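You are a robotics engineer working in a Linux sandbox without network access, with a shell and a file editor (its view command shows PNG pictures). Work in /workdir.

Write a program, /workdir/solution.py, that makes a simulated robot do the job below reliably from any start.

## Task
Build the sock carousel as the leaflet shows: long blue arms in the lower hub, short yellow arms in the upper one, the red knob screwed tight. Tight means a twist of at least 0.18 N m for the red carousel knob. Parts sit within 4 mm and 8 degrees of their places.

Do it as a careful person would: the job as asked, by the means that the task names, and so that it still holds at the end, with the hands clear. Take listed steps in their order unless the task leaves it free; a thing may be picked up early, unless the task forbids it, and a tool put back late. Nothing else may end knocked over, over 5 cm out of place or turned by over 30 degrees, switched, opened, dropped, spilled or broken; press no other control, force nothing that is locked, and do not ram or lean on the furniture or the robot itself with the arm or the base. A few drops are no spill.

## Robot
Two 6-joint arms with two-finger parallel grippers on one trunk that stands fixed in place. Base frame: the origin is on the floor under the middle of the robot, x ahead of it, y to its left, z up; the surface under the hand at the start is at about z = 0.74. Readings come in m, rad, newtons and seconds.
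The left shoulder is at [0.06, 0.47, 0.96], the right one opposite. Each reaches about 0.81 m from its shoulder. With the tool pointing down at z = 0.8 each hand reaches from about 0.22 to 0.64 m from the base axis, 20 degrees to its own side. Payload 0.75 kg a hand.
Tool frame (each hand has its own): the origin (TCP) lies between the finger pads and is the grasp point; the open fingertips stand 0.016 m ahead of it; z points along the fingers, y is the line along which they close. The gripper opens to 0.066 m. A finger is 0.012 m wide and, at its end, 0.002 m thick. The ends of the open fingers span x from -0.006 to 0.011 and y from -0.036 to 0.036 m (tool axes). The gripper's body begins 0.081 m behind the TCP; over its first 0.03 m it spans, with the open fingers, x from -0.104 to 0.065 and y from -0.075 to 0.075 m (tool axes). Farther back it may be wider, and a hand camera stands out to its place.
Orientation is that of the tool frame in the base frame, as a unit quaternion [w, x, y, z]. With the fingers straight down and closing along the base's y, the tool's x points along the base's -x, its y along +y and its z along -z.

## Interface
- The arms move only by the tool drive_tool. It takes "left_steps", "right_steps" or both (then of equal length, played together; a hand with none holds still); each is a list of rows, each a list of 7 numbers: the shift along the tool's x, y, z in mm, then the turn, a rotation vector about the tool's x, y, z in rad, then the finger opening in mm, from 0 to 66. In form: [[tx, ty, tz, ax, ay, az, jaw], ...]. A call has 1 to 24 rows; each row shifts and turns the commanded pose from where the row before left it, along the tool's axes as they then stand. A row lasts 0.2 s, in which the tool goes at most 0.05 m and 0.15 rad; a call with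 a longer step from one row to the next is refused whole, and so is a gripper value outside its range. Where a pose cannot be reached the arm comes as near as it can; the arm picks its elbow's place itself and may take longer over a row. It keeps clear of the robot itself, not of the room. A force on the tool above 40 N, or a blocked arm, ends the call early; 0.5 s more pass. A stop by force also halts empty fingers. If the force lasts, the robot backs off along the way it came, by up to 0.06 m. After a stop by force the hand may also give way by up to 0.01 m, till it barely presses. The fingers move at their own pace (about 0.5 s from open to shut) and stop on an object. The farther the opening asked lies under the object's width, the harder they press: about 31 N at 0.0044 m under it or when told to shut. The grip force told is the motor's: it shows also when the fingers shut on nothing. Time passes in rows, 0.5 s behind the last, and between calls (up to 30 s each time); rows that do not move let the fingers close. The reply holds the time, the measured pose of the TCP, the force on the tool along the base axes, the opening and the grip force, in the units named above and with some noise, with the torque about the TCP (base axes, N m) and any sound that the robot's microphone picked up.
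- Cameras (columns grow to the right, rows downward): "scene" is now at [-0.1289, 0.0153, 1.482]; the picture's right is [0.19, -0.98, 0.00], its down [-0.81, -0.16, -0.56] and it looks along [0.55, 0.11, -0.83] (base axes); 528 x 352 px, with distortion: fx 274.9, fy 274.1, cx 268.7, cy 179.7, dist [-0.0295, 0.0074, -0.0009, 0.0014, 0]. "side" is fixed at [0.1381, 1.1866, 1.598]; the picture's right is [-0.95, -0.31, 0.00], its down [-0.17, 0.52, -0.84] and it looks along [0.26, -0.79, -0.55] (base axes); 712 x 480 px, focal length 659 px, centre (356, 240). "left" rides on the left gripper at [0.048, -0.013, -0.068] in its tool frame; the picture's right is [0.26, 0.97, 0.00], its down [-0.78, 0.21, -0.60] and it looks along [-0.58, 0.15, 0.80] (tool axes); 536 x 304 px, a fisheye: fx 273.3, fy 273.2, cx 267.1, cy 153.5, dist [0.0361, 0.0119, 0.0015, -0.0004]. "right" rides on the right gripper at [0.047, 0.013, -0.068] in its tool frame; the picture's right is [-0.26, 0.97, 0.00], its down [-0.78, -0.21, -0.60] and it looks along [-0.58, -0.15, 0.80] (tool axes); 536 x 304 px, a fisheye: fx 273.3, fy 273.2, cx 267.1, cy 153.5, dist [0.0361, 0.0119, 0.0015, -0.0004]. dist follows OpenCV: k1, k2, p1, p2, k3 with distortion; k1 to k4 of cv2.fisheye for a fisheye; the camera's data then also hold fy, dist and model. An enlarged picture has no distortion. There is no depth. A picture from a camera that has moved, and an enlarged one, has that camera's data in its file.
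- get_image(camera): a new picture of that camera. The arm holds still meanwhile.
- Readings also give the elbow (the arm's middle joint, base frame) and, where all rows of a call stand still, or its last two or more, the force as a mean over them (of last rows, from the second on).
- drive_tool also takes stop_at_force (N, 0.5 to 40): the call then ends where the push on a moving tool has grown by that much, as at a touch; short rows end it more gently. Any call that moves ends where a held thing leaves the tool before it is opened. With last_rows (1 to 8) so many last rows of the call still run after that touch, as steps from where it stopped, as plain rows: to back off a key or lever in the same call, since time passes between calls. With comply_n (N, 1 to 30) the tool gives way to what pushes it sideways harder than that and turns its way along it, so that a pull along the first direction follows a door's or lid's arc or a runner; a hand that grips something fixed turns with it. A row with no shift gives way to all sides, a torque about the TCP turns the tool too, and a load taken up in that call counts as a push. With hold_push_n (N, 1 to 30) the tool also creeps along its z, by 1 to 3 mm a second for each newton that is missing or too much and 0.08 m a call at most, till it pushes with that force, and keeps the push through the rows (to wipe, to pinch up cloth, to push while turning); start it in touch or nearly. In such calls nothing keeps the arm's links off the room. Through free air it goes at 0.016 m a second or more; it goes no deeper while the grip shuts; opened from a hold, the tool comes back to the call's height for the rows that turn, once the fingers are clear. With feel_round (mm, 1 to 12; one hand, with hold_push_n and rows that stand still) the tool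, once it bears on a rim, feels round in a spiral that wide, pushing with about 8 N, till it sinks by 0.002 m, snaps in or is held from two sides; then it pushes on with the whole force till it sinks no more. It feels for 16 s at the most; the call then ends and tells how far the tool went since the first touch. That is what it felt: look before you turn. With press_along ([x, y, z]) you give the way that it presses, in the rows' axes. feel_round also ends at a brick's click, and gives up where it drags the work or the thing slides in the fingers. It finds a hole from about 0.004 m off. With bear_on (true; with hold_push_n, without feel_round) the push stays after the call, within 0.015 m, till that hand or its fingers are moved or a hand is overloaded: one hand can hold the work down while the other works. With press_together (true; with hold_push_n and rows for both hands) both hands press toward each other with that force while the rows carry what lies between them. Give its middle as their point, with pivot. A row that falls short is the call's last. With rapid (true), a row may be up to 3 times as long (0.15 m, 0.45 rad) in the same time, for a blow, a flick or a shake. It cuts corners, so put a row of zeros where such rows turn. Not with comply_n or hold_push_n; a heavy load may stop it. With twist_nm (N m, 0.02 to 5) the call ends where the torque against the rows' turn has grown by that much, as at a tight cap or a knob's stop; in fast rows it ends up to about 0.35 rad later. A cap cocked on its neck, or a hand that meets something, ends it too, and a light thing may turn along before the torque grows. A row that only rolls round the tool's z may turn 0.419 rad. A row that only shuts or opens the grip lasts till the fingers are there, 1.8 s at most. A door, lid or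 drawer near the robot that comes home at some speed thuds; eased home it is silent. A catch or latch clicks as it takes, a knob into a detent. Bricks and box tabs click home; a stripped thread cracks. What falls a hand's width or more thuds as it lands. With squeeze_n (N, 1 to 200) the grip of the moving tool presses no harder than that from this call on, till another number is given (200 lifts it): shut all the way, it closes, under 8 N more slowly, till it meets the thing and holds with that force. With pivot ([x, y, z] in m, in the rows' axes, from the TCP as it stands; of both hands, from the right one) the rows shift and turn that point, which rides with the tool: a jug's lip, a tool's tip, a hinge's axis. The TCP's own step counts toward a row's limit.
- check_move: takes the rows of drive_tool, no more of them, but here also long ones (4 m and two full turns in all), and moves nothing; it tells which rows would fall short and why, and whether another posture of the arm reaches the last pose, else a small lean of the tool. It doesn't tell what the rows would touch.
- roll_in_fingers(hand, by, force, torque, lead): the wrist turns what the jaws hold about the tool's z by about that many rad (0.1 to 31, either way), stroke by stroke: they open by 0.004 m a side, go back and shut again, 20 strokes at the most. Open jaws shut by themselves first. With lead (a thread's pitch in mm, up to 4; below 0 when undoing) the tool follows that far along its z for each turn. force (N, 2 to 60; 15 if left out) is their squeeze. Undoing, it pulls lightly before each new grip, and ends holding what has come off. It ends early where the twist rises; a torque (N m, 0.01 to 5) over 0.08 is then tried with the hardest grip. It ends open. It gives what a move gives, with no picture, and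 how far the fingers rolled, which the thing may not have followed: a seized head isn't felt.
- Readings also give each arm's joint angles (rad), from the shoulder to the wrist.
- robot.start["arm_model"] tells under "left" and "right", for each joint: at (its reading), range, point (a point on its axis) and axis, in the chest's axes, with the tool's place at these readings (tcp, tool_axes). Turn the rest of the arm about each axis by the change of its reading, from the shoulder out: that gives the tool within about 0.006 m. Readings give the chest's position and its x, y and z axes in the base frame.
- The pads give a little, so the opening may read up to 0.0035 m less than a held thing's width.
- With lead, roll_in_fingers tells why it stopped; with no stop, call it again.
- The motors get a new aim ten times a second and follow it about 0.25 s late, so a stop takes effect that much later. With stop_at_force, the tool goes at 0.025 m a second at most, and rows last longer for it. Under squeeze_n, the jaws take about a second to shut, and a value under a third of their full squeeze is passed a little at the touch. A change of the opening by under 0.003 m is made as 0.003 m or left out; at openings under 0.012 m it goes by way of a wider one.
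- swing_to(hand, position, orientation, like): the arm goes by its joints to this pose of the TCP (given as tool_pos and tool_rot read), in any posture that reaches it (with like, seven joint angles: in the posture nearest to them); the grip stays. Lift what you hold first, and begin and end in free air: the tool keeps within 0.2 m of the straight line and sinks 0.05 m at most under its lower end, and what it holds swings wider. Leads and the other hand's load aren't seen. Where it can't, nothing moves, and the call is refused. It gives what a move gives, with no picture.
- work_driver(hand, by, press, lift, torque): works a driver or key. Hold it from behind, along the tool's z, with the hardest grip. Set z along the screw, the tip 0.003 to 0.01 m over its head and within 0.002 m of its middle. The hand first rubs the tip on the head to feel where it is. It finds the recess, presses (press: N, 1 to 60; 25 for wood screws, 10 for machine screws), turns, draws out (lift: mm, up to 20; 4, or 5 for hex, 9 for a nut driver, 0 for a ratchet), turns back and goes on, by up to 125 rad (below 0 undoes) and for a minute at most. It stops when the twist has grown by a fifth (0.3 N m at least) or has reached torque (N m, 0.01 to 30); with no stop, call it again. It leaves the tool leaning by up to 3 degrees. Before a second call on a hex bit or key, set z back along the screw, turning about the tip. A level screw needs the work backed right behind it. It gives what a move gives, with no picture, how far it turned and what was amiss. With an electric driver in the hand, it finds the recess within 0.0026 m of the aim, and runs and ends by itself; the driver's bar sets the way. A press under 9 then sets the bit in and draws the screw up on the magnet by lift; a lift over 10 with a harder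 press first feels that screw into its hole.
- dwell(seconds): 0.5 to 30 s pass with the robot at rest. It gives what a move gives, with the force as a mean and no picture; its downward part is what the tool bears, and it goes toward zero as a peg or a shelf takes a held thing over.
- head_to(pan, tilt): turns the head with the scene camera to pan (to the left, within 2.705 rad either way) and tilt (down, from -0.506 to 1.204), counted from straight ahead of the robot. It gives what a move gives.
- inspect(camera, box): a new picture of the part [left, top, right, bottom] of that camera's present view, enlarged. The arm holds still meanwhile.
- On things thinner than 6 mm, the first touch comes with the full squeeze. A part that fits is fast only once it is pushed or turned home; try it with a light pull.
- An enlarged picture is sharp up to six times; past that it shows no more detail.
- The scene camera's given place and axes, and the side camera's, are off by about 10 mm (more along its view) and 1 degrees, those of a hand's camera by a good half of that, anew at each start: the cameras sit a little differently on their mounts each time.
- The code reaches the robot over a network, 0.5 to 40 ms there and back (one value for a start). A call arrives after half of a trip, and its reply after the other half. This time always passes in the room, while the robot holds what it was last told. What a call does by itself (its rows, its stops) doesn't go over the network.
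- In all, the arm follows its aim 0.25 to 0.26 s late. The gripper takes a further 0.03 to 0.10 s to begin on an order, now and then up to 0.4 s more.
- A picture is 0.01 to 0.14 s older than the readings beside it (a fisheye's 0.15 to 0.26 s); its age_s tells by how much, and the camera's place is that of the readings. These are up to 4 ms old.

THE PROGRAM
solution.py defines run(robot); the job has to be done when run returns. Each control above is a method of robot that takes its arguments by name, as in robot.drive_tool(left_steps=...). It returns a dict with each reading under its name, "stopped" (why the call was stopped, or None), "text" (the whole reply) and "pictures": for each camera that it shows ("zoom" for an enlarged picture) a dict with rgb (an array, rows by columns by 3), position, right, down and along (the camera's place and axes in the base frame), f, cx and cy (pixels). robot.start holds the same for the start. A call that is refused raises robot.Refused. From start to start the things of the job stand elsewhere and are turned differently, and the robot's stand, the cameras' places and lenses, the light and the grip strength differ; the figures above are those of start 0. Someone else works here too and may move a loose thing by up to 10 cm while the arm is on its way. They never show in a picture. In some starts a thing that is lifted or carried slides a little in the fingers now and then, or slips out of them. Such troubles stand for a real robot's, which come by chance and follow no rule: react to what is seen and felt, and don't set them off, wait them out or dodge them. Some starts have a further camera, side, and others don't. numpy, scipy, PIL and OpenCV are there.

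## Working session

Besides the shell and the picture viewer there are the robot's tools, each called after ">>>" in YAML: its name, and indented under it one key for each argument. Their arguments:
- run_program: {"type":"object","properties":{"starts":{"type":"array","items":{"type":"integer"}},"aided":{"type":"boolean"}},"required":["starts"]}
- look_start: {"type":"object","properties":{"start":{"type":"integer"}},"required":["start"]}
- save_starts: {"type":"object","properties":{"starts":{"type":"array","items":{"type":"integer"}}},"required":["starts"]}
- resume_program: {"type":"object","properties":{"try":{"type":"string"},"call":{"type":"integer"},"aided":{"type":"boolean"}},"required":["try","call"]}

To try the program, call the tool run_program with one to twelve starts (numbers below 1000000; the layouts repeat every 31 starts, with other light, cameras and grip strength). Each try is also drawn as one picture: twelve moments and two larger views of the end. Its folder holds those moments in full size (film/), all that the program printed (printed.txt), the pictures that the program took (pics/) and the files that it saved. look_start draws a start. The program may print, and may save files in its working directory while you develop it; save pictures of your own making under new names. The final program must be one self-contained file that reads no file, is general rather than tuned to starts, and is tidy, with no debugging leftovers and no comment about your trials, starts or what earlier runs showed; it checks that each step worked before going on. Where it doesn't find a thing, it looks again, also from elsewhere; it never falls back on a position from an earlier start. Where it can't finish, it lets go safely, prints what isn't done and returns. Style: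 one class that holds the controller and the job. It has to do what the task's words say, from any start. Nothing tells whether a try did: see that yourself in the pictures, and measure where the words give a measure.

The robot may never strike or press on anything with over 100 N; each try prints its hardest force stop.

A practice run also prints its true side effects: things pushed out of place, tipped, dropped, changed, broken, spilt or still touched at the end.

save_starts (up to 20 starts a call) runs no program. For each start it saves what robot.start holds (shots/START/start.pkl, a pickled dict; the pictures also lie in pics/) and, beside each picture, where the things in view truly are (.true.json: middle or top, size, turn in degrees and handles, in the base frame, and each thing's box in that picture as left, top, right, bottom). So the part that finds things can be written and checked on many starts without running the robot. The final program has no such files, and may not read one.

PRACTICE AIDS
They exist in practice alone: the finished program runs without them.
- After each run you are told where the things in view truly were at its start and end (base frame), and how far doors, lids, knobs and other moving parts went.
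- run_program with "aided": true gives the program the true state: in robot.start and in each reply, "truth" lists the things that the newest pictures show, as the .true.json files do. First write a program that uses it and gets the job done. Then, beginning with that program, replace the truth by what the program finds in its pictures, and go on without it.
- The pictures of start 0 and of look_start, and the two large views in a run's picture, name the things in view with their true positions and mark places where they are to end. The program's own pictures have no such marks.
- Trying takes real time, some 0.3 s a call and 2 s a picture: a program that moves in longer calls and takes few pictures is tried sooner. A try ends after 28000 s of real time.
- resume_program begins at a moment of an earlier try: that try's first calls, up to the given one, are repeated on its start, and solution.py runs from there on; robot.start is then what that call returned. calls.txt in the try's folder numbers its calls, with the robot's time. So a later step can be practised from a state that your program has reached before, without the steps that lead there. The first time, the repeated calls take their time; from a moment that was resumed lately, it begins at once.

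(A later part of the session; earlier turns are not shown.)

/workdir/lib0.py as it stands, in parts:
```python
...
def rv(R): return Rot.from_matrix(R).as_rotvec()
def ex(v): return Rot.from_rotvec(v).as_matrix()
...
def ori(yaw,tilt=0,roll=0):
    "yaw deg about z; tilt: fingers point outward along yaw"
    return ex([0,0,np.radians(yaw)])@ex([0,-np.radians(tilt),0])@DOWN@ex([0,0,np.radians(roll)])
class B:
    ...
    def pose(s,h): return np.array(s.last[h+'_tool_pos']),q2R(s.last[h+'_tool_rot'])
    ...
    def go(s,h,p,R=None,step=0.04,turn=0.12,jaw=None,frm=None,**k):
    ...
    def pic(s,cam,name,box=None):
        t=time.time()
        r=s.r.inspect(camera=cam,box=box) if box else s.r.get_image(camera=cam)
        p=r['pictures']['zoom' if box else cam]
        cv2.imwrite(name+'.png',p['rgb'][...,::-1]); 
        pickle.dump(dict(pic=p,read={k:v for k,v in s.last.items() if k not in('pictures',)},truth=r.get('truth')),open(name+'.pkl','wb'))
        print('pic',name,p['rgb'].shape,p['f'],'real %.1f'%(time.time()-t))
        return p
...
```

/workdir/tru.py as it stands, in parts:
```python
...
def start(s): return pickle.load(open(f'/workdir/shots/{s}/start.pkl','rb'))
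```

View /workdir/v/a.png

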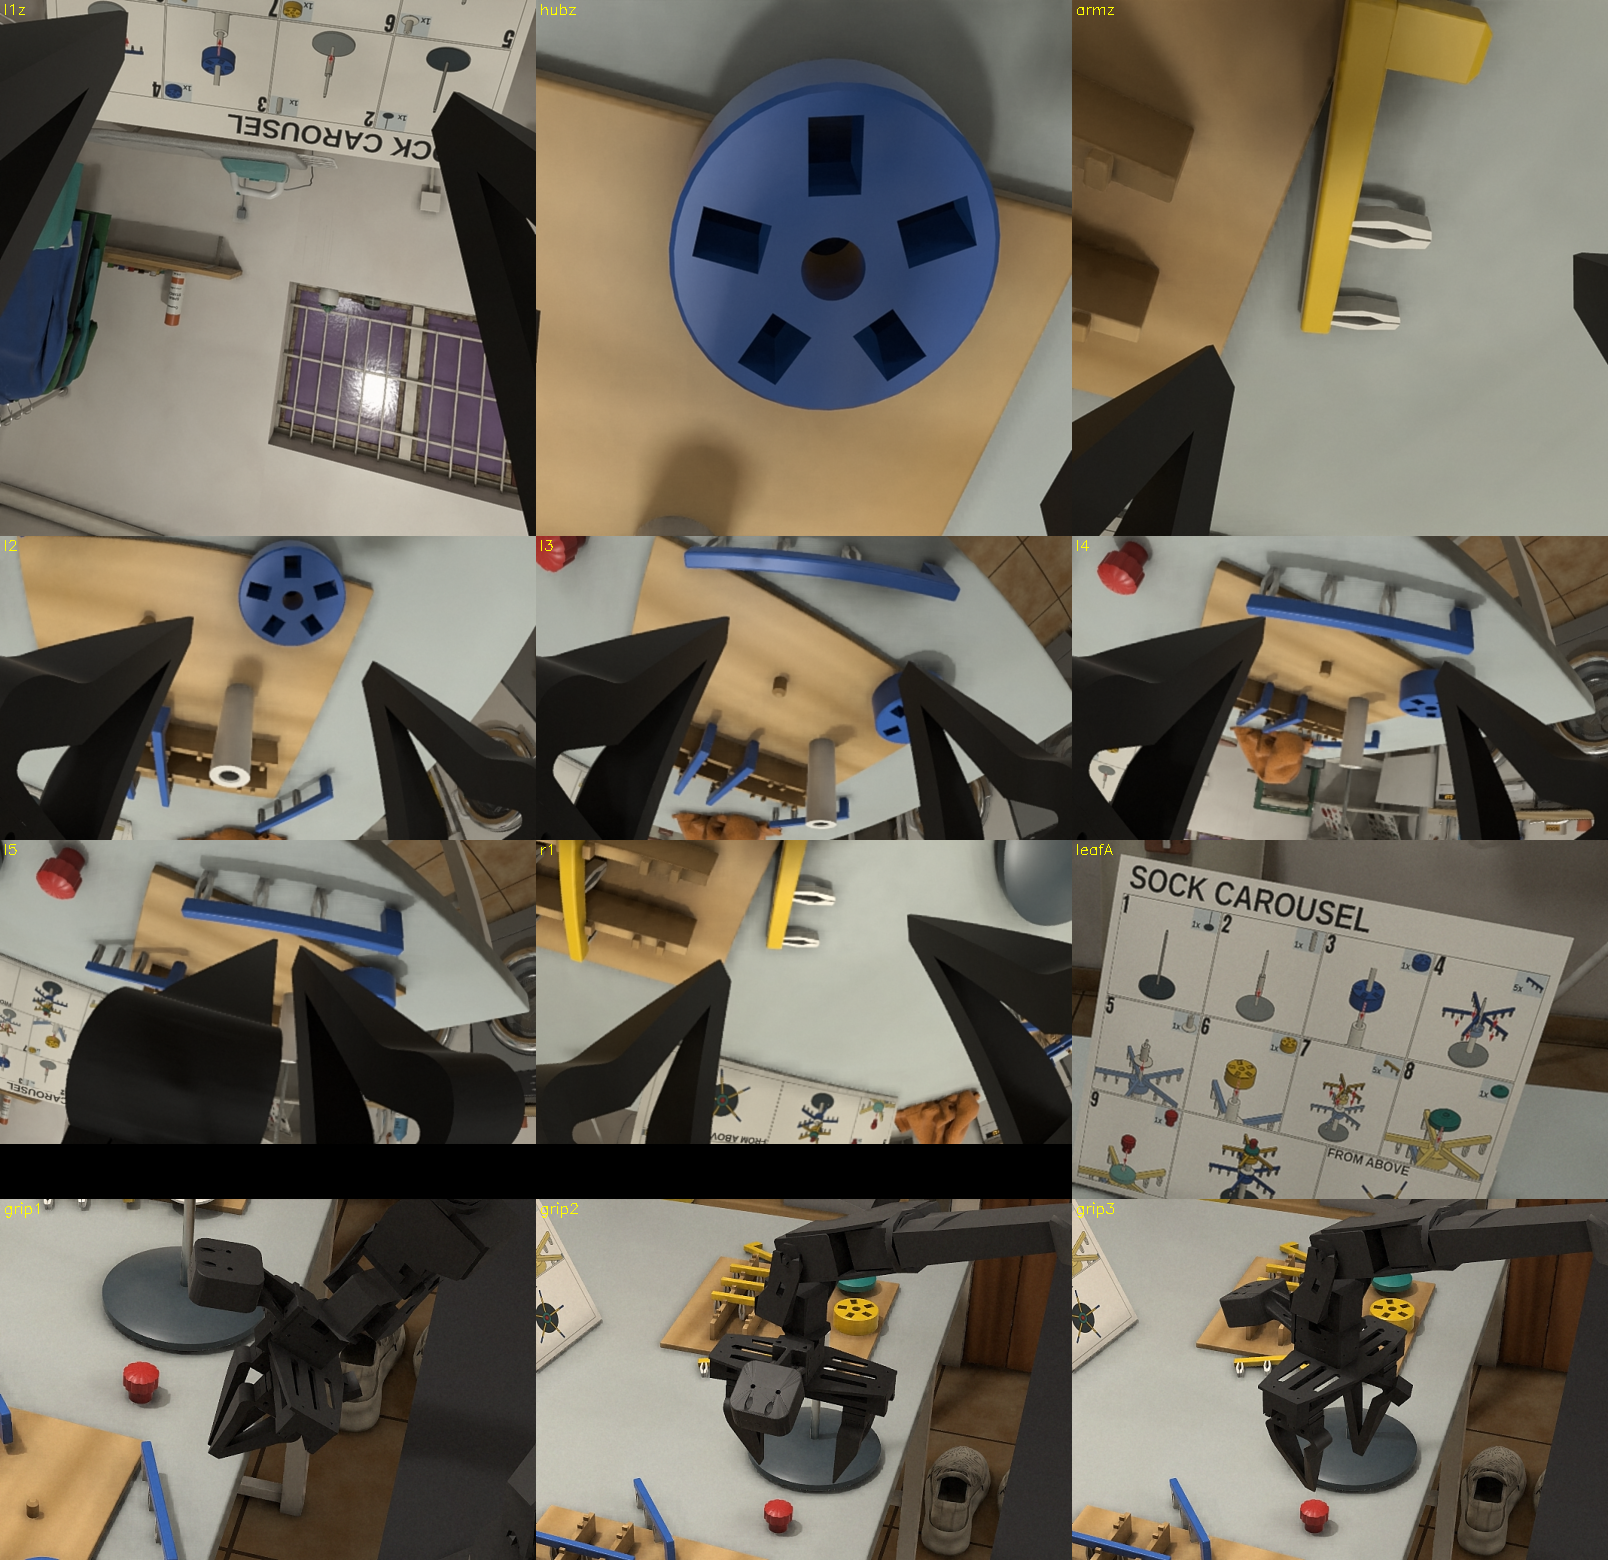

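```bash
cd /workdir; cat >> lib0.py <<'E'
class Arm:
    def __init__(s,m,chest):
        s.at=np.array(m['at']); s.P=np.array(m['point'])+chest; s.A=np.array(m['axis']); s.tcp=np.array(m['tcp'])+chest
        s.R0=Rot.from_matrix(np.array(m['tool_axes']).T).as_matrix(); s.rng=np.array(m['range'])
    def fk(s,q,jac=False):
        R=np.eye(3); t=np.zeros(3); ax=[];pt=[]
        for i in (0,1,3,4,5,6):
            a=s.A[i]/np.linalg.norm(s.A[i]); ax.append(R@a); pt.append(R@s.P[i]+t)
            Ri=ex(a*(q[i]-s.at[i])); t=t+R@(s.P[i]-Ri@s.P[i]); R=R@Ri
        p=R@s.tcp+t
        if jac: return p,R@s.R0,np.array([np.r_[np.cross(a,p-o),a] for a,o in zip(ax,pt)]).T
        return p,R@s.R0
    def ik(s,p,R,q):
        q=np.array(q,float)
        for i in range(30):
            a,b,J=s.fk(q,True); e=np.r_[p-a,rv(R@b.T)]
            q[[0,1,3,4,5,6]]+=np.linalg.solve(J.T@J+1e-6*np.eye(6),J.T@e)
            if np.abs(e).max()<1e-6: break
        return q
E
cat > solution.py <<'E'
import sys; sys.path.insert(0,'/workdir')
from lib0 import *
def run(robot):
    b=B(robot); h='right'
    A=Arm(robot.start['arm_model'][h],np.array(robot.start['chest position']))
    I=[0,1,3,4,5,6]
    def rep(tag):
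        q=np.array(b.last[h+'_joint angles']); p,R=A.fk(q); a,c=b.pose(h)
        qc=A.ik(*b.cmd[h],q)
        print('   J',tag,'t %.1f'%b.last['time'],'qc',np.degrees(qc[I]).round(2),'q-qc',np.degrees(q-qc)[I].round(2),'fk-read',((p-a)*1000).round(1),np.degrees(rv(R@c.T)).round(2),'err',((a-b.cmd[h][0])*1000).round(1))
    b.go('left',[0.35,0.35,1.05],ori(-20))
    b.go(h,[0.52,-0.15,0.9],ori(35,15)); rep('a')
    b.go(h,[0.52,-0.15,0.83]); rep('down')
    for i in range(3): b.go(h,b.cmd[h][0]); rep('still')
    b.go(h,[0.52,-0.15,0.92]); rep('up')
    for i in range(3): b.go(h,b.cmd[h][0]); rep('still')
    b.last=robot.dwell(seconds=5); rep('dwell')
    for i in range(6): b.go(h,b.cmd[h][0]+[0,0,0.0001]); rep('tiny')
    b.go(h,[0.52,-0.15,0.83],step=0.01); rep('down slow')
    b.go(h,[0.52,-0.15,0.92],step=0.01); rep('up slow')
    b.go(h,[0.52,-0.15,0.89],step=0.003); rep('down vslow')
    b.go(h,[0.52,-0.15,0.92],step=0.003); rep('up vslow')
    # single joints
    for j,d in((0,0.25),(1,0.25),(3,0.25),(4,0.4),(5,0.4),(6,0.4)):
        for sg in (1,-1):
            for k in range(8):
                q=A.ik(*b.cmd[h],np.array(b.last[h+'_joint angles'])); q[j]+=np.radians(d)*sg
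                b.go(h,*A.fk(q)); rep('j%d %+d'%(j,sg))
E
```

```text
(no output)
```

>>> run_program:
  starts: [0]

```text
start 0: the program ran to its end; ended at 102 s after 117 calls; force stops 0; side effects: none; picture: runs/005_start0/film.png
truly, at the start (base frame, m): carousel foot middle [0.397, 0.048, 0.859], turned -35.0 degrees; blue hub middle [0.399, 0.443, 0.76], turned 121.0 degrees; long blue peg arm middle [0.647, 0.501, 0.756], turned -29.0 degrees; long blue peg arm middle [0.345, 0.332, 0.756], turned -66.0 degrees; long blue peg arm middle [0.57, 0.362, 0.768], turned -3.0 degrees; long blue peg arm middle [0.568, 0.322, 0.768], turned -3.0 degrees; long blue peg arm middle [0.515, 0.244, 0.763], turned -54.0 degrees; yellow hub middle [0.413, -0.231, 0.76], turned 77.0 degrees; short yellow peg arm middle [0.532, -0.087, 0.748], turned 16.0 degrees; short yellow peg arm middle [0.551, -0.195, 0.768], turned 0.0 degrees; short yellow peg arm middle [0.551, -0.235, 0.768], turned 0.0 degrees; short yellow peg arm middle [0.551, -0.275, 0.768], turned 0.0 degrees; short yellow peg arm middle [0.569, -0.386, 0.749], turned 149.0 degrees; white carousel post middle [0.49, 0.423, 0.785], turned 88.0 degrees; white flanged spool middle [0.432, -0.112, 0.776], turned -34.0 degrees; teal hub cover middle [0.435, -0.324, 0.761], turned -90.0 degrees
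truly, at the end (base frame, m): carousel foot middle [0.397, 0.048, 0.859], turned -35.0 degrees; blue hub middle [0.399, 0.443, 0.76], turned 121.0 degrees; long blue peg arm middle [0.647, 0.501, 0.756], turned -29.0 degrees; long blue peg arm middle [0.345, 0.332, 0.756], turned -66.0 degrees; long blue peg arm middle [0.57, 0.362, 0.768], turned -3.0 degrees; long blue peg arm middle [0.568, 0.322, 0.768], turned -3.0 degrees; long blue peg arm middle [0.515, 0.244, 0.763], turned -54.0 degrees; yellow hub middle [0.413, -0.231, 0.76], turned 77.0 degrees; short yellow peg arm middle [0.532, -0.087, 0.748], turned 16.0 degrees; short yellow peg arm middle [0.551, -0.195, 0.768], turned 0.0 degrees; short yellow peg arm middle [0.551, -0.235, 0.768], turned 0.0 degrees; short yellow peg arm middle [0.551, -0.275, 0.768], turned 0.0 degrees; short yellow peg arm middle [0.569, -0.386, 0.749], turned 149.0 degrees; white carousel post middle [0.49, 0.423, 0.785], turned 88.0 degrees; white flanged spool middle [0.432, -0.112, 0.776], turned -34.0 degrees; teal hub cover middle [0.435, -0.324, 0.761], turned -90.0 degrees
  0.6  0.3] F [7.5, 5.2, 1.2] w 0.066 None t 96.5 real 0.6
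   J j6 +1 t 96.5 qc [34.8  33.58 68.72  0.06 62.75  2.93] q-qc [-0.02  1.03 -0.43  0.06  0.16 -0.24] fk-read [ 0.3 -0.4 -0.6] [-0.02 -0.01 -0.05] err [ 0.2  0.7 -7.1]
right go [ 0.52 -0.15  0.92] err [ 0.1  0.7 -7.2] [-0.3  0.7 -0.1] F [7.5, 4.1, 1.4] w 0.066 None t 97.2 real 1.2
   J j6 -1 t 97.2 qc [34.8  33.58 68.72  0.06 62.75  2.53] q-qc [-0.02  1.03 -0.43  0.06  0.16  0.16] fk-read [ 0.4 -0.4 -0.5] [-0.02 -0.01 -0.05] err [ 0.1  0.7 -7.2]
right go [ 0.52 -0.15  0.92] err [-1.1 -0.1 -7.2] [-0.6  1.  -0.2] F [-8.3, -4.7, -3.0] w 0.066 None t 98.0 real 0.6
   J j6 -1 t 98.0 qc [34.8  33.58 68.72  0.06 62.75  2.13] q-qc [-0.02  1.03 -0.54  0.06  0.73  0.16] fk-read [ 0.4 -0.4 -0.3] [-0.01  0.07 -0.01] err [-1.1 -0.1 -7.2]
right go [ 0.52 -0.15  0.92] err [-1.2  0.3 -7. ] [-0.5  1.  -0.1] F [-0.1, -0.2, -1.6] w 0.066 None t 98.7 real 0.6
   J j6 -1 t 98.7 qc [34.8  33.58 68.72  0.06 62.75  1.73] q-qc [-0.02  1.03 -0.54  0.23  0.73  0.04] fk-read [ 0.2 -0.3 -0.5] [-0.03  0.09 -0.03] err [-1.2  0.3 -7. ]
right go [ 0.52 -0.15  0.92] err [-0.6  0.4 -6.8] [-0.4  1.  -0.2] F [3.8, 2.9, -0.4] w 0.066 None t 99.4 real 0.6
   J j6 -1 t 99.4 qc [34.8  33.58 68.72  0.06 62.75  1.33] q-qc [-0.02  1.03 -0.54  0.12  0.56  0.16] fk-read [ 0.3 -0.4 -0.5] [-0.09 -0.02  0.03] err [-0.6  0.4 -6.8]
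right go [ 0.52 -0.15  0.92] err [-0.6  0.4 -6.8] [-0.3  1.  -0.5] F [4.4, 2.5, 1.9] w 0.066 None t 100.2 real 0.7
   J j6 -1 t 100.2 qc [34.8  33.58 68.72  0.06 62.75  0.93] q-qc [-0.02  1.03 -0.54  0.12  0.56  0.56] fk-read [ 0.3 -0.4 -0.5] [-0.08 -0.02 -0.08] err [-0.6  0.4 -6.8]
right go [ 0.52 -0.15  0.92] err [-0.4  0.2 -6.8] [-0.4  0.9 -0.7] F [3.6, 2.5, 0.5] w 0.066 None t 100.9 real 0.7
   J j6 -1 t 100.9 qc [34.8  33.58 68.72  0.06 62.75  0.53] q-qc [-0.02  0.92 -0.54  0.06  0.56  0.67] fk-read [ 0.3 -0.3  0.6] [ 0.09  0.01 -0.01] err [-0.4  0.2 -6.8]
right go [ 0.52 -0.15  0.92] err [ 0.1  0.6 -6.4] [-0.4  0.5 -0.1] F [1.9, 0.6, -0.6] w 0.066 None t 101.7 real 0.7
   J j6 -1 t 101.7 qc [34.8  33.58 68.72  0.06 62.75  0.13] q-qc [-0.02  0.92 -0.54  0.06  0.27  0.27] fk-read [ 0.6 -0.1  0.4] [ 0.09  0.05 -0.15] err [ 0.1  0.6 -6.4]
right go [ 0.52 -0.15  0.92] err [ 0.1  0.6 -6.4] [-0.3  0.6 -0.5] F [1.2, 1.2, -0.7] w 0.066 None t 102.4 real 1.2
   J j6 -1 t 102.4 qc [34.8  33.58 68.72  0.06 62.75 -0.27] q-qc [-0.02  0.92 -0.54  0.06  0.27  0.67] fk-read [ 0.6 -0.1  0.4] [ 0.09  0.05 -0.15] err [ 0.1  0.6 -6.4]
```

```bash
cd /workdir; grep "   J" runs/005_start0/printed.txt | sed 's/qc \[[^]]*\]//; s/fk-read.*err/err/; s/  */ /g' | awk 'NR<=20 || NR%2==0' | head -64
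```

```text
 J a t 3.7 q-qc [ 0.09 -0.31 0.17 -0.17 0.9 0.38] err [-3.1 -1.4 1.6]
 J down t 4.6 q-qc [-0.02 -0.35 -0.79 -0.06 0.93 0.11] err [2. 0.9 7.2]
 J still t 5.4 q-qc [-0.02 -0.35 -0.68 -0.06 0.64 0.11] err [2.2 0.9 6.5]
 J still t 6.1 q-qc [-0.02 -0.35 -0.68 -0.06 0.64 0.11] err [2.1 0.7 6.2]
 J still t 6.8 q-qc [-0.02 -0.23 -0.68 -0.06 0.64 0.11] err [1.7 0.5 5.8]
 J up t 8.1 q-qc [-0.02 1.72 0.66 0.06 0.04 -0.02] err [ -4.1 -3. -20.4]
 J still t 8.8 q-qc [-0.08 1.6 0.66 0.12 0.04 -0.25] err [ -3.7 -3.4 -19.5]
 J still t 9.5 q-qc [-0.08 1.6 0.6 0.12 0.04 -0.25] err [ -3.6 -3.3 -19.1]
 J still t 10.3 q-qc [-0.08 1.6 0.6 0.12 0.04 -0.25] err [ -3.3 -3.2 -18.8]
 J dwell t 15.8 q-qc [-0.19 1.43 0.49 0.12 0.16 -0.25] err [ -2.3 -3.2 -16.4]
 J tiny t 16.5 q-qc [-0.19 1.44 0.39 0.12 0.14 -0.25] err [ -2.2 -3.2 -16.2]
 J tiny t 17.3 q-qc [-0.19 1.44 0.4 0.12 0.13 -0.25] err [ -2. -3.1 -15.7]
 J tiny t 18.0 q-qc [-0.19 1.33 0.41 0.12 0.11 -0.25] err [ -1.9 -3. -15.4]
 J tiny t 18.7 q-qc [-0.19 1.34 0.31 0.12 0.21 -0.25] err [ -1.9 -2.9 -14.9]
 J tiny t 19.5 q-qc [-0.19 1.34 0.26 0.12 0.19 -0.25] err [ -1.7 -2.7 -14.6]
 J tiny t 20.2 q-qc [-0.08 1.35 0.27 0.12 0.18 -0.14] err [ -1.7 -2.5 -14.6]
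 J down slow t 22.8 q-qc [-0.19 -0.52 -0.68 0.11 0.64 -0.01] err [2.8 0.2 7.9]
 J up slow t 25.3 q-qc [-0.08 2.12 -0.03 0.12 0.16 -0.14] err [ -1.8 -2.1 -20.8]
 J down vslow t 28.0 q-qc [-0.08 0.46 -0.87 0.11 0.71 -0.13] err [ 1.4 -0.1 0.1]
 J up vslow t 30.8 q-qc [-0.08 2. 0.2 0.12 0.16 -0.14] err [ -2.3 -2.3 -20.8]
 J j0 +1 t 32.2 q-qc [-0.12 1.83 0.09 0.06 0.16 0.15] err [ -1.4 -2.7 -18.4]
 J j0 +1 t 33.7 q-qc [-0.22 1.83 0.09 -0.06 -0.07 0.27] err [ -0. -2.9 -17.7]
 J j0 +1 t 35.2 q-qc [-0.32 1.72 0.09 -0.06 0.16 0.09] err [ 0.1 -3.7 -17. ]
 J j0 +1 t 36.7 q-qc [-0.19 1.6 0.09 -0.06 -0.13 0.15] err [ 0. -2.5 -16.3]
 J j0 -1 t 38.1 q-qc [ 0.08 1.6 0.09 0.06 0.04 -0.02] err [ -1.8 -0.3 -15.7]
 J j0 -1 t 39.6 q-qc [0.18 1.55 0.09 0.06 0.04 0.15] err [ -2.7 0.9 -15.2]
 J j0 -1 t 41.1 q-qc [ 0.22 1.55 -0.03 0.06 0.16 0.15] err [ -2.7 0.8 -14.8]
 J j0 -1 t 42.5 q-qc [ 0.32 1.43 -0.03 0.06 0.16 0.15] err [ -3.2 1.1 -14. ]
 J j1 +1 t 44.2 q-qc [ 0.09 0.93 -0.2 0.06 0.33 0.09] err [-1.7 0.4 -8.1]
 J j1 +1 t 45.8 q-qc [ 0.09 0.43 -0.2 0.06 0.16 0.09] err [-0.8 1. -3.1]
 J j1 +1 t 47.3 q-qc [ 0.09 -0.07 -0.2 0.06 0.44 -0.02] err [-1.1 0.6 1.7]
 J j1 +1 t 48.8 q-qc [ 0.09 -0.45 -0.2 0.23 0.04 -0.14] err [-0.3 1.8 6. ]
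 J j1 -1 t 50.2 q-qc [-0.02 0.22 -0.43 0.23 0.67 -0.25] err [-1.2 0.7 -0.1]
 J j1 -1 t 51.7 q-qc [-0.02 0.72 -0.43 0.23 0.16 -0.25] err [-0.1 1.2 -4.8]
 J j1 -1 t 53.2 q-qc [-0.02 1.22 -0.43 0.23 0.56 0.09] err [-1.6 0.1 -9.8]
 J j1 -1 t 54.7 q-qc [-0.02 1.72 -0.54 0.23 0.67 0.09] err [ -1.9 -0.2 -14.3]
 J j3 +1 t 56.2 q-qc [-0.02 1.6 -0.64 0.23 0.27 0.09] err [ 0.2 1.2 -12.5]
 J j3 +1 t 57.8 q-qc [-0.02 1.6 -0.4 0.06 0.04 0.09] err [ 0.1 0.3 -13. ]
 J j3 +1 t 59.2 q-qc [-0.02 1.6 -0.15 0.06 -0.07 0.09] err [ -0.7 -0.2 -14.6]
 J j3 +1 t 60.7 q-qc [-0.02 1.55 -0.42 0.06 -0.07 0.09] err [ 0.2 0.3 -12.3]
 J j3 -1 t 62.2 q-qc [-0.02 1.55 -0.04 0.06 0.27 0.09] err [ -2.4 -1.3 -14.8]
 J j3 -1 t 63.7 q-qc [-0.02 1.55 -0.34 0.12 0.67 0.09] err [ -1.9 -1.2 -12.6]
 J j3 -1 t 65.2 q-qc [-0.02 1.43 -0.24 -0.06 0.56 0.15] err [ -1.7 -1.3 -13. ]
 J j3 -1 t 66.7 q-qc [-0.02 1.43 -0.14 -0.06 0.33 0.15] err [ -1.7 -1.2 -13.5]
 J j4 +1 t 68.2 q-qc [-0.02 1.43 -0.31 -0.17 0.67 0.09] err [ -1.2 -1.4 -11.8]
 J j4 +1 t 69.7 q-qc [-0.02 1.32 -0.43 0.06 0.27 0.09] err [ -0.4 -0.1 -11. ]
 J j4 +1 t 71.1 q-qc [-0.02 1.32 -0.43 -0.34 0.27 0.09] err [ 0.4 -0.8 -11.1]
 J j4 +1 t 72.6 q-qc [-0.02 1.32 -0.31 -0.28 0.27 0.09] err [ 0.3 -0.8 -10.5]
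 J j4 -1 t 74.1 q-qc [-0.02 1.2 -0.31 0.24 0.56 -0.02] err [ -1.7 -0.2 -10.8]
 J j4 -1 t 75.6 q-qc [-0.02 1.2 -0.31 0.35 0.56 0.09] err [ -1.9 0.1 -10.2]
 J j4 -1 t 77.0 q-qc [-0.02 1.2 -0.43 0.12 0.67 0.09] err [-1.1 -0.3 -9.9]
 J j4 -1 t 78.5 q-qc [-0.02 1.2 -0.43 0.46 0.56 0.15] err [-1.5 0.7 -9.6]
 J j5 +1 t 80.0 q-qc [-0.02 1.2 -0.43 0.06 0.27 0.38] err [-0.5 0.2 -9.2]
 J j5 +1 t 81.7 q-qc [-0.02 1.14 -0.2 0.06 0.33 0.09] err [ -1. -0.2 -10.1]
 J j5 +1 t 83.1 q-qc [-0.02 1.14 -0.2 0.12 0.45 0.09] err [-1.6 -0.2 -9.6]
 J j5 +1 t 84.6 q-qc [-0.02 1.14 -0.2 0.12 0.17 0.09] err [-0.8 0.3 -9.2]
 J j5 -1 t 86.1 q-qc [-0.02 1.14 -0.31 0.12 0.62 0.09] err [-2. -0.4 -9.3]
 J j5 -1 t 87.7 q-qc [-0.02 1.14 -0.43 0.12 0.85 0.09] err [-2.3 -0.6 -9. ]
 J j5 -1 t 89.1 q-qc [-0.02 1.14 -0.43 0.12 0.33 0.09] err [-0.4 0.3 -8.1]
 J j5 -1 t 90.6 q-qc [-0.02 1.03 -0.43 0.06 0.67 0.09] err [-1.6 -0.2 -8.4]
 J j6 +1 t 92.1 q-qc [-0.02 1.03 -0.43 0.06 0.67 -0.13] err [-1.5 -0.1 -8.1]
 J j6 +1 t 93.5 q-qc [-0.02 1.03 -0.43 0.06 0.67 -0.13] err [-1. -0.1 -7.6]
 J j6 +1 t 95.0 q-qc [-0.02 1.03 -0.54 0.06 0.56 -0.36] err [-0.6 0.2 -7.4]
 J j6 +1 t 96.5 q-qc [-0.02 1.03 -0.43 0.06 0.16 -0.24] err [ 0.2 0.7 -7.1]
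```

```bash
cd /workdir; cat > solution.py <<'E'
import sys; sys.path.insert(0,'/workdir')
from lib0 import *
def run(robot):
    b=B(robot); T={t['name']:t for t in robot.start['truth']}
    rng=np.random.default_rng(1); L=[]
    b.go('left',[0.35,0.35,1.05],ori(-20)); b.go('right',[0.35,-0.35,1.05],ori(20))
    for h,name,sg in(('right','yellow hub',-1),('left','blue hub',1)):
        A=Arm(robot.start['arm_model'][h],np.array(robot.start['chest position']))
        c=np.array(T[name]['centre']); az=np.degrees(np.arctan2(c[1]-sg*.47,c[0]-.06))
        k=0
        def log(q0):
            q=np.array(b.last[h+'_joint angles']); L.append((h,q0,q,A.ik(*b.cmd[h],q),b.last[h+'_contact_force'],b.last[h+'_wrist_torque']))
        base=None
        for yaw,tilt,roll,d in[(0,0,0,.07),(0,0,0,.13),(0,20,0,.09),(0,40,0,.09),(0,-20,0,.09),(40,20,0,.09),(-40,20,0,.09),(80,20,0,.09),(-80,20,0,.09),(0,0,-70,.09),(0,0,-140,.09),(0,0,0,.07),(0,0,70,.09),(0,0,140,.09),(0,0,0,.07)]:
            R=ori(az+yaw,tilt,roll); p=c-R@np.array([-0.01,0,d+0.012])
            q0=np.array(b.last[h+'_joint angles']); b.go(h,p,R,step=0.02); log(q0)
            if base is None: base=b.r.get_image(camera=h)['pictures'][h]
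            b.pic(h,f'{h}_{k:02d}',[168,0,368,200]); k+=1
        p0=b.cmd[h][0]
        for d in[(15,0,0),(-15,0,0),(0,15,0),(0,-15,0),(0,0,30),(0,0,-5),(0,0,0)]:
            q0=np.array(b.last[h+'_joint angles']); b.go(h,p0+np.array(d)/1000,step=0.01); log(q0)
            b.pic(h,f'{h}_{k:02d}',[168,0,368,200]); k+=1
        b.pic(h,h+'_wide',[0,0,536,304])
        for i in range(14):
            r=rng.uniform(.3,.62); a=rng.uniform(-5,25)*-sg
            p=np.array([.06+r*np.cos(np.radians(a)),sg*.47+r*np.sin(np.radians(a)),rng.uniform(.9,1.05)])
            q0=np.array(b.last[h+'_joint angles']); b.go(h,p,ori(a+rng.uniform(-40,40),rng.uniform(0,30)+max(0,r-.5)*250),step=0.02); log(q0)
        b.go(h,[0.35,0.35*sg,1.05],ori(-20*sg))
    pickle.dump((L,robot.start['arm_model']),open('L.pkl','wb'))
E
```

```text
(no output)
```

>>> run_program:
  starts: [0,1,13]
  aided: true

```text
start 0: the program ran to its end; ended at 180 s after 124 calls; force stops 0; side effects: none; picture: runs/006_start0/film.png
truly, at the start (base frame, m): carousel foot middle [0.397, 0.048, 0.859], turned -35.0 degrees; blue hub middle [0.399, 0.443, 0.76], turned 121.0 degrees; long blue peg arm middle [0.647, 0.501, 0.756], turned -29.0 degrees; long blue peg arm middle [0.345, 0.332, 0.756], turned -66.0 degrees; long blue peg arm middle [0.57, 0.362, 0.768], turned -3.0 degrees; long blue peg arm middle [0.568, 0.322, 0.768], turned -3.0 degrees; long blue peg arm middle [0.515, 0.244, 0.763], turned -54.0 degrees; yellow hub middle [0.413, -0.231, 0.76], turned 77.0 degrees; short yellow peg arm middle [0.532, -0.087, 0.748], turned 16.0 degrees; short yellow peg arm middle [0.551, -0.195, 0.768], turned 0.0 degrees; short yellow peg arm middle [0.551, -0.235,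 0.768], turned 0.0 degrees; short yellow peg arm middle [0.551, -0.275, 0.768], turned 0.0 degrees; short yellow peg arm middle [0.569, -0.386, 0.749], turned 149.0 degrees; white carousel post middle [0.49, 0.423, 0.785], turned 88.0 degrees; white flanged spool middle [0.432, -0.112, 0.776], turned -34.0 degrees; teal hub cover middle [0.435, -0.324, 0.761], turned -90.0 degrees
truly, at the end (base frame, m): carousel foot middle [0.397, 0.048, 0.859], turned -35.0 degrees; blue hub middle [0.399, 0.443, 0.76], turned 121.0 degrees; long blue peg arm middle [0.647, 0.501, 0.756], turned -29.0 degrees; long blue peg arm middle [0.345, 0.332, 0.756], turned -66.0 degrees; long blue peg arm middle [0.57, 0.362, 0.768], turned -3.0 degrees; long blue peg arm middle [0.568, 0.322, 0.768], turned -3.0 degrees; long blue peg arm middle [0.515, 0.244, 0.763], turned -54.0 degrees; yellow hub middle [0.413, -0.231, 0.76], turned 77.0 degrees; short yellow peg arm middle [0.532, -0.087, 0.748], turned 16.0 degrees; short yellow peg arm middle [0.551, -0.195, 0.768], turned 0.0 degrees; short yellow peg arm middle [0.551, -0.235, 0.768], turned 0.0 degrees; short yellow peg arm middle [0.551, -0.275, 0.768], turned 0.0 degrees; short yellow peg arm middle [0.569, -0.386, 0.749], turned 149.0 degrees; white carousel post middle [0.49, 0.423, 0.785], turned 88.0 degrees; white flanged spool middle [0.432, -0.112, 0.776], turned -34.0 degrees; teal hub cover middle [0.435, -0.324, 0.761], turned -90.0 degrees
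36, 3) 634.7 real 1.0
left go [0.389  0.4288 0.842 ] err [-2.5 -1.7 -0.9] [-0.9  0.2  0.2] F [-6.6, 1.3, 1.3] w 0.066 None t 143.8 real 1.2
pic left_18 (536, 536, 3) 634.7 real 1.2
left go [0.389  0.4438 0.872 ] err [ -6.7  -3.5 -11.5] [-0.7  1.7  0.4] F [-0.5, -0.1, -5.9] w 0.066 None t 145.2 real 1.1
pic left_19 (536, 536, 3) 634.7 real 1.2
left go [0.389  0.4438 0.837 ] err [ 0.7 -3.6  2.4] [-0.9 -0.2  0.3] F [1.5, -0.7, 3.2] w 0.066 None t 146.6 real 1.3
pic left_20 (536, 536, 3) 634.7 real 1.4
left go [0.389  0.4438 0.842 ] err [-1.2 -3.4 -3.3] [-0.9  0.3  0.3] F [-0.9, -1.3, -0.8] w 0.066 None t 147.3 real 0.8
pic left_21 (536, 536, 3) 634.7 real 1.1
pic left_wide (536, 536, 3) 169.8 real 1.0
left go [0.4034 0.4127 1.0342] err [ -1.6   2.3 -12. ] [-0.4  1.9  0.7] F [1.0, 0.3, -4.7] w 0.066 None t 150.0 real 2.1
left go [0.3571 0.3893 1.0379] err [ 2.5 -0.2 -4.6] [-0.8  0.6  0.3] F [7.9, -2.0, 1.4] w 0.066 None t 151.5 real 1.3
left go [0.5709 0.4489 1.0153] err [-5.1 -0.2 -4.3] [-0.7  0.7  0.5] F [-9.0, -0.9, -1.9] w 0.066 None t 154.4 real 2.2
left go [0.3612 0.3618 0.9247] err [ 0.1 -0.4 -5.5] [-0.5  0.9  0.4] F [7.9, -2.2, -1.2] w 0.066 None t 157.6 real 2.8
left go [0.5812 0.4668 0.9594] err [-3.3 -1.9 -2.7] [-0.6  0.2  0.4] F [-10.2, -1.6, -2.7] w 0.066 None t 160.7 real 2.2
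left go [0.4946 0.4838 0.995 ] err [  0.2   0.4 -13.3] [-1.   1.6  0.1] F [9.3, 0.7, 0.8] w 0.066 None t 162.3 real 1.1
left go [0.5644 0.3997 1.0301] err [-3.4  1.7 -3. ] [-0.9  0.4  0.3] F [-7.9, 2.1, -2.9] w 0.066 None t 164.0 real 1.2
left go [0.4614 0.3897 0.9294] err [ 1.  -0.1 -9.3] [-0.5  1.   0. ] F [7.0, -0.5, 0.4] w 0.066 None t 166.1 real 1.9
left go [0.4417 0.4887 0.9387] err [ -1.6  -3.3 -10.6] [-1.   1.5  0.6] F [7.4, -0.1, -0.6] w 0.066 None t 167.9 real 1.3
left go [0.3991 0.4326 0.9631] err [  0.7   0.9 -10.3] [-0.4  1.1  0.9] F [3.4, -0.7, -3.5] w 0.066 None t 169.2 real 1.1
left go [0.5177 0.3017 1.009 ] err [-1.   3.5 -1.9] [-0.6  0.2  0.9] F [-8.6, 3.4, -3.8] w 0.066 None t 171.7 real 2.0
left go [0.4775 0.4824 0.9305] err [ -1.6  -3.1 -12.3] [-1.   1.5  0.1] F [9.4, 0.5, 0.9] w 0.066 None t 174.5 real 2.2
left go [0.451  0.3847 1.0458] err [  0.    2.6 -15.2] [-0.6  1.7  0.1] F [1.6, -0.4, -4.8] w 0.066 None t 176.6 real 2.2
left go [0.5892 0.3487 1.0377] err [-1.9  1.4 -1.3] [-0.6  0.6  0.3] F [-9.6, 2.3, -3.4] w 0.066 None t 178.8 real 1.7
left go [0.35 0.35 1.05] err [ 5.6 -1.5 -5.7] [-0.3  0.3  0.8] F [6.6, -2.4, 1.9] w 0.066 None t 180.5 real 1.6

start 1: the program ran to its end; ended at 178 s after 124 calls; force stops 0; side effects: none; picture: runs/006_start1/film.png
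truly, at the start (base frame, m): carousel foot middle [0.512, 0.087, 0.859], turned 96.0 degrees; blue hub middle [0.461, 0.443, 0.76], turned -173.0 degrees; long blue peg arm middle [0.632, 0.536, 0.744], turned -6.0 degrees; long blue peg arm middle [0.618, 0.415, 0.768], turned 0.0 degrees; long blue peg arm middle [0.401, 0.284, 0.756], turned 72.0 degrees; long blue peg arm middle [0.618, 0.335, 0.768], turned 0.0 degrees; long blue peg arm middle [0.493, 0.333, 0.764], turned -133.0 degrees; yellow hub middle [0.485, -0.235, 0.76], turned -90.0 degrees; short yellow peg arm middle [0.601, -0.155, 0.768], turned 0.0 degrees; short yellow peg arm middle [0.42, -0.275, 0.749], turned -89.0 degrees; short yellow peg arm middle [0.601, -0.235, 0.768], turned 0.0 degrees; short yellow peg arm middle [0.601, -0.275, 0.768], turned 0.0 degrees; short yellow peg arm middle [0.601, -0.386, 0.749], turned 128.0 degrees; white carousel post middle [0.392, 0.381, 0.777], turned -164.0 degrees; white flanged spool middle [0.385, -0.191, 0.768], turned -126.0 degrees; teal hub cover middle [0.504, -0.331, 0.761], turned -160.0 degrees
truly, at the end (base frame, m): carousel foot middle [0.512, 0.087, 0.859], turned 96.0 degrees; blue hub middle [0.461, 0.443, 0.76], turned -173.0 degrees; long blue peg arm middle [0.632, 0.536, 0.744], turned -6.0 degrees; long blue peg arm middle [0.618, 0.415, 0.768], turned 0.0 degrees; long blue peg arm middle [0.401, 0.284, 0.756], turned 72.0 degrees; long blue peg arm middle [0.618, 0.335, 0.768], turned 0.0 degrees; long blue peg arm middle [0.493, 0.333, 0.764], turned -133.0 degrees; yellow hub middle [0.485, -0.235, 0.76], turned -90.0 degrees; short yellow peg arm middle [0.601, -0.155, 0.768], turned 0.0 degrees; short yellow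 peg arm middle [0.42, -0.275, 0.749], turned -89.0 degrees; short yellow peg arm middle [0.601, -0.235, 0.768], turned 0.0 degrees; short yellow peg arm middle [0.601, -0.275, 0.768], turned 0.0 degrees; short yellow peg arm middle [0.601, -0.386, 0.749], turned 128.0 degrees; white carousel post middle [0.392, 0.381, 0.777], turned -164.0 degrees; white flanged spool middle [0.385, -0.191, 0.768], turned -126.0 degrees; teal hub cover middle [0.504, -0.331, 0.761], turned -160.0 degrees
36, 536, 3) 634.7 real 1.0
left go [0.451  0.4287 0.842 ] err [-2.7 -1.1 -1.6] [-0.9  0.   0.2] F [-8.4, 0.3, -0.4] w 0.066 None t 141.4 real 1.2
pic left_18 (536, 536, 3) 634.7 real 1.2
left go [0.451  0.4437 0.872 ] err [ -6.   -2.9 -15.3] [-0.7  1.9  0.2] F [-1.8, -0.5, -5.5] w 0.066 None t 142.7 real 1.3
pic left_19 (536, 536, 3) 634.7 real 1.1
left go [0.451  0.4437 0.837 ] err [ 1.9 -3.3  2.2] [-0.9 -0.4  0.3] F [2.2, -0.3, 3.5] w 0.066 None t 144.0 real 1.1
pic left_20 (536, 536, 3) 634.7 real 1.3
left go [0.451  0.4437 0.842 ] err [ 1.4 -3.1 -3.5] [-0.9 -0.2  0.3] F [2.3, 0.1, 0.5] w 0.066 None t 144.8 real 0.6
pic left_21 (536, 536, 3) 634.7 real 0.9
pic left_wide (536, 536, 3) 169.8 real 1.1
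left go [0.4034 0.4127 1.0342] err [ -2.2   2.2 -12.3] [-0.6  1.4  0.6] F [-0.2, 0.5, -5.1] w 0.066 None t 147.5 real 2.1
left go [0.3571 0.3893 1.0379] err [ 2.  -1.4 -4. ] [-0.8  0.4 -0.1] F [6.3, -1.5, 1.7] w 0.066 None t 149.2 real 1.2
left go [0.5709 0.4489 1.0153] err [-4.6 -1.7 -5.1] [-0.8  0.2  0.4] F [-9.8, -0.4, -3.2] w 0.066 None t 152.1 real 2.2
left go [0.3612 0.3618 0.9247] err [ 1.4  0.2 -5.9] [-0.3  0.8  0.4] F [7.5, -1.9, 1.7] w 0.066 None t 155.2 real 2.7
left go [0.5812 0.4668 0.9594] err [-3.  -2.8 -6.5] [-0.7  0.5  0.4] F [-11.4, -0.2, -2.4] w 0.066 None t 158.3 real 2.1
left go [0.4946 0.4838 0.995 ] err [  0.9  -2.  -13. ] [-1.1  1.5 -0.2] F [9.1, 0.7, 1.8] w 0.066 None t 159.8 real 1.1
left go [0.5644 0.3997 1.0301] err [-4.2  2.5 -5.9] [-0.8  0.5  0.2] F [-9.6, 2.2, -4.5] w 0.066 None t 161.5 real 1.3
left go [0.4614 0.3897 0.9294] err [ 1.2  0.6 -9.4] [-0.3  0.7  0.1] F [8.0, -1.8, 0.2] w 0.066 None t 163.6 real 2.2
left go [0.4417 0.4887 0.9387] err [ -1.   -3.7 -11. ] [-0.9  1.4  0.4] F [8.9, -0.2, 0.1] w 0.066 None t 165.3 real 1.4
left go [0.3991 0.4326 0.9631] err [ 2.1 -0.  -8.2] [-0.7  0.3  0.7] F [7.2, -0.6, -0.1] w 0.066 None t 166.6 real 1.1
left go [0.5177 0.3017 1.009 ] err [-0.9  3.9 -3.9] [-0.5  0.3  0.7] F [-8.8, 3.8, -3.4] w 0.066 None t 169.2 real 2.0
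left go [0.4775 0.4824 0.9305] err [  0.7  -5.  -12.6] [-1.   1.1  0.3] F [9.3, 0.3, 0.7] w 0.066 None t 171.9 real 2.2
left go [0.451  0.3847 1.0458] err [  0.5   0.6 -15. ] [-0.3  1.6  0.1] F [-0.1, 0.9, -5.7] w 0.066 None t 174.0 real 2.5
left go [0.5892 0.3487 1.0377] err [-3.1 -0.4 -5. ] [-0.6  0.4  0.3] F [-11.5, 2.4, -4.5] w 0.066 None t 176.1 real 1.8
left go [0.35 0.35 1.05] err [ 6.2  1.3 -6.7] [-0.2 -0.1  0.5] F [7.6, -2.4, 2.7] w 0.066 None t 177.8 real 1.4

start 13: the program ran to its end; ended at 180 s after 124 calls; force stops 0; side effects: none; picture: runs/006_start13/film.png
truly, at the start (base frame, m): carousel foot middle [0.525, 0.127, 0.859], turned 168.0 degrees; blue hub middle [0.435, 0.495, 0.76], turned -90.0 degrees; long blue peg arm middle [0.568, 0.505, 0.768], turned 0.0 degrees; long blue peg arm middle [0.54, 0.57, 0.756], turned 175.0 degrees; long blue peg arm middle [0.568, 0.425, 0.768], turned 0.0 degrees; long blue peg arm middle [0.568, 0.385, 0.768], turned 0.0 degrees; long blue peg arm middle [0.568, 0.345, 0.768], turned 0.0 degrees; yellow hub middle [0.431, -0.186, 0.76], turned 33.0 degrees; short yellow peg arm middle [0.559, -0.119, 0.768], turned 3.0 degrees; short yellow peg arm middle [0.568, -0.173, 0.768], turned -179.0 degrees; short yellow peg arm middle [0.563, -0.198, 0.768], turned 3.0 degrees; short yellow peg arm middle [0.566, -0.238, 0.768], turned 3.0 degrees; short yellow peg arm middle [0.568, -0.278, 0.768], turned 3.0 degrees; white carousel post middle [0.335, 0.515, 0.777], turned 166.0 degrees; white flanged spool middle [0.353, -0.07, 0.768], turned 55.0 degrees; teal hub cover middle [0.409, -0.271, 0.761], turned 169.0 degrees
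truly, at the end (base frame, m): carousel foot middle [0.525, 0.127, 0.859], turned 168.0 degrees; blue hub middle [0.435, 0.495, 0.76], turned -90.0 degrees; long blue peg arm middle [0.568, 0.505, 0.768], turned 0.0 degrees; long blue peg arm middle [0.54, 0.57, 0.756], turned 175.0 degrees; long blue peg arm middle [0.568, 0.425, 0.768], turned 0.0 degrees; long blue peg arm middle [0.568, 0.385, 0.768], turned 0.0 degrees; long blue peg arm middle [0.568, 0.345, 0.768], turned 0.0 degrees; yellow hub middle [0.431, -0.186, 0.76], turned 33.0 degrees; short yellow peg arm middle [0.559, -0.119, 0.768], turned 3.0 degrees; short yellow peg arm middle [0.568, -0.173, 0.768], turned -179.0 degrees; short yellow peg arm middle [0.563, -0.198, 0.768], turned 3.0 degrees; short yellow peg arm middle [0.566, -0.238, 0.768], turned 3.0 degrees; short yellow peg arm middle [0.568, -0.278, 0.768], turned 3.0 degrees; white carousel post middle [0.335, 0.515, 0.777], turned 166.0 degrees; white flanged spool middle [0.353, -0.07, 0.768], turned 55.0 degrees; teal hub cover middle [0.409, -0.271, 0.761], turned 169.0 degrees
real 1.1
left go [0.425  0.4793 0.842 ] err [-0.6 -1.2 -1.5] [-0.7 -0.3  0.3] F [-0.3, 0.4, 1.1] w 0.0661 None t 143.3 real 1.2
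pic left_18 (536, 536, 3) 634.7 real 1.1
left go [0.425  0.4943 0.872 ] err [ -6.1  -3.9 -14.1] [-0.9  1.6  0.3] F [-0.3, -1.0, -6.3] w 0.0661 None t 144.6 real 1.3
pic left_19 (536, 536, 3) 634.7 real 1.1
left go [0.425  0.4943 0.837 ] err [ 1.2 -2.7  1.7] [-0.7 -0.7  0.3] F [1.9, -0.5, 3.8] w 0.0661 None t 146.0 real 1.1
pic left_20 (536, 536, 3) 634.7 real 1.2
left go [0.425  0.4943 0.842 ] err [-0.3 -3.  -3.5] [-0.7 -0.4  0.3] F [-1.1, 0.3, -0.7] w 0.0661 None t 146.8 real 0.6
pic left_21 (536, 536, 3) 634.7 real 0.9
pic left_wide (536, 536, 3) 169.8 real 1.0
left go [0.4034 0.4127 1.0342] err [ -1.4   0.5 -13.2] [-0.2  1.2  0.7] F [0.8, 0.7, -4.3] w 0.0661 None t 149.6 real 2.1
left go [0.3571 0.3893 1.0379] err [ 2.  -2.6 -5.8] [-0.4  0.4  0.1] F [7.6, -2.2, 1.5] w 0.0661 None t 151.1 real 1.2
left go [0.5709 0.4489 1.0153] err [-5.7 -1.2 -1.7] [-0.4  0.1 -0. ] F [-9.2, -1.1, -3.5] w 0.0661 None t 154.0 real 2.0
left go [0.3612 0.3618 0.9247] err [ 1.   0.3 -6.6] [0.  0.6 0.3] F [8.5, -1.7, -0.8] w 0.0661 None t 157.1 real 2.7
left go [0.5812 0.4668 0.9594] err [-4.3 -1.6 -3.3] [-0.4 -0.1  0.2] F [-11.3, -0.8, -2.6] w 0.0661 None t 160.2 real 2.3
left go [0.4946 0.4838 0.995 ] err [  1.5  -1.  -12.9] [-0.8  1.4 -0.4] F [9.8, 1.6, 1.0] w 0.0661 None t 161.8 real 1.3
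left go [0.5644 0.3997 1.0301] err [-1.8  0.7 -0.6] [-0.3  0.   0. ] F [-0.6, 0.1, 0.9] w 0.0661 None t 163.7 real 1.6
left go [0.4614 0.3897 0.9294] err [  1.5  -0.7 -10.8] [ 0.   0.6 -0.1] F [9.8, -2.1, -1.5] w 0.0661 None t 165.8 real 2.5
left go [0.4417 0.4887 0.9387] err [ -0.5  -3.1 -11.7] [-0.7  1.   0.3] F [9.9, -0.9, -0.4] w 0.0661 None t 167.6 real 1.5
left go [0.3991 0.4326 0.9631] err [ 0.3  0.3 -9.5] [0.  0.8 0.4] F [7.4, -0.6, -2.3] w 0.0661 None t 169.0 real 1.2
left go [0.5177 0.3017 1.009 ] err [-1.9  2.7 -1.6] [-0.2 -0.1  0.4] F [-9.9, 3.0, -2.7] w 0.0661 None t 171.5 real 2.2
left go [0.4775 0.4824 0.9305] err [ -0.2  -3.7 -12.4] [-0.6  1.3  0.2] F [10.0, 0.5, 0.0] w 0.0661 None t 174.2 real 2.4
left go [0.451  0.3847 1.0458] err [ -2.    2.1 -16.6] [-0.1  1.4 -0.2] F [0.7, 0.9, -5.8] w 0.0661 None t 176.3 real 2.3
left go [0.5892 0.3487 1.0377] err [-3.  -1.2 -1. ] [-0.4 -0.2 -0. ] F [-10.3, 4.0, -3.8] w 0.0661 None t 178.5 real 2.0
left go [0.35 0.35 1.05] err [ 5.1 -0.8 -6.2] [-0.1  0.1  0.5] F [6.5, -3.1, 1.5] w 0.0661 None t 180.2 real 1.6
```

```bash
ls /workdir/runs; for d in /workdir/runs/00[6-9]*; do stat -c '%y %n' $d/solution.py $d/printed.txt; done
```

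```text
003_start0
004_start0
005_start0
006_start0
006_start1
006_start13
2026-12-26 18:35:05.393935289 +0000 /workdir/runs/006_start0/solution.py
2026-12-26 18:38:44.416063727 +0000 /workdir/runs/006_start0/printed.txt
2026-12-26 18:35:05.092617430 +0000 /workdir/runs/006_start1/solution.py
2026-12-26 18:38:48.278216052 +0000 /workdir/runs/006_start1/printed.txt
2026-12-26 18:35:05.582066759 +0000 /workdir/runs/006_start13/solution.py
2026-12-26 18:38:52.388064108 +0000 /workdir/runs/006_start13/printed.txt
```

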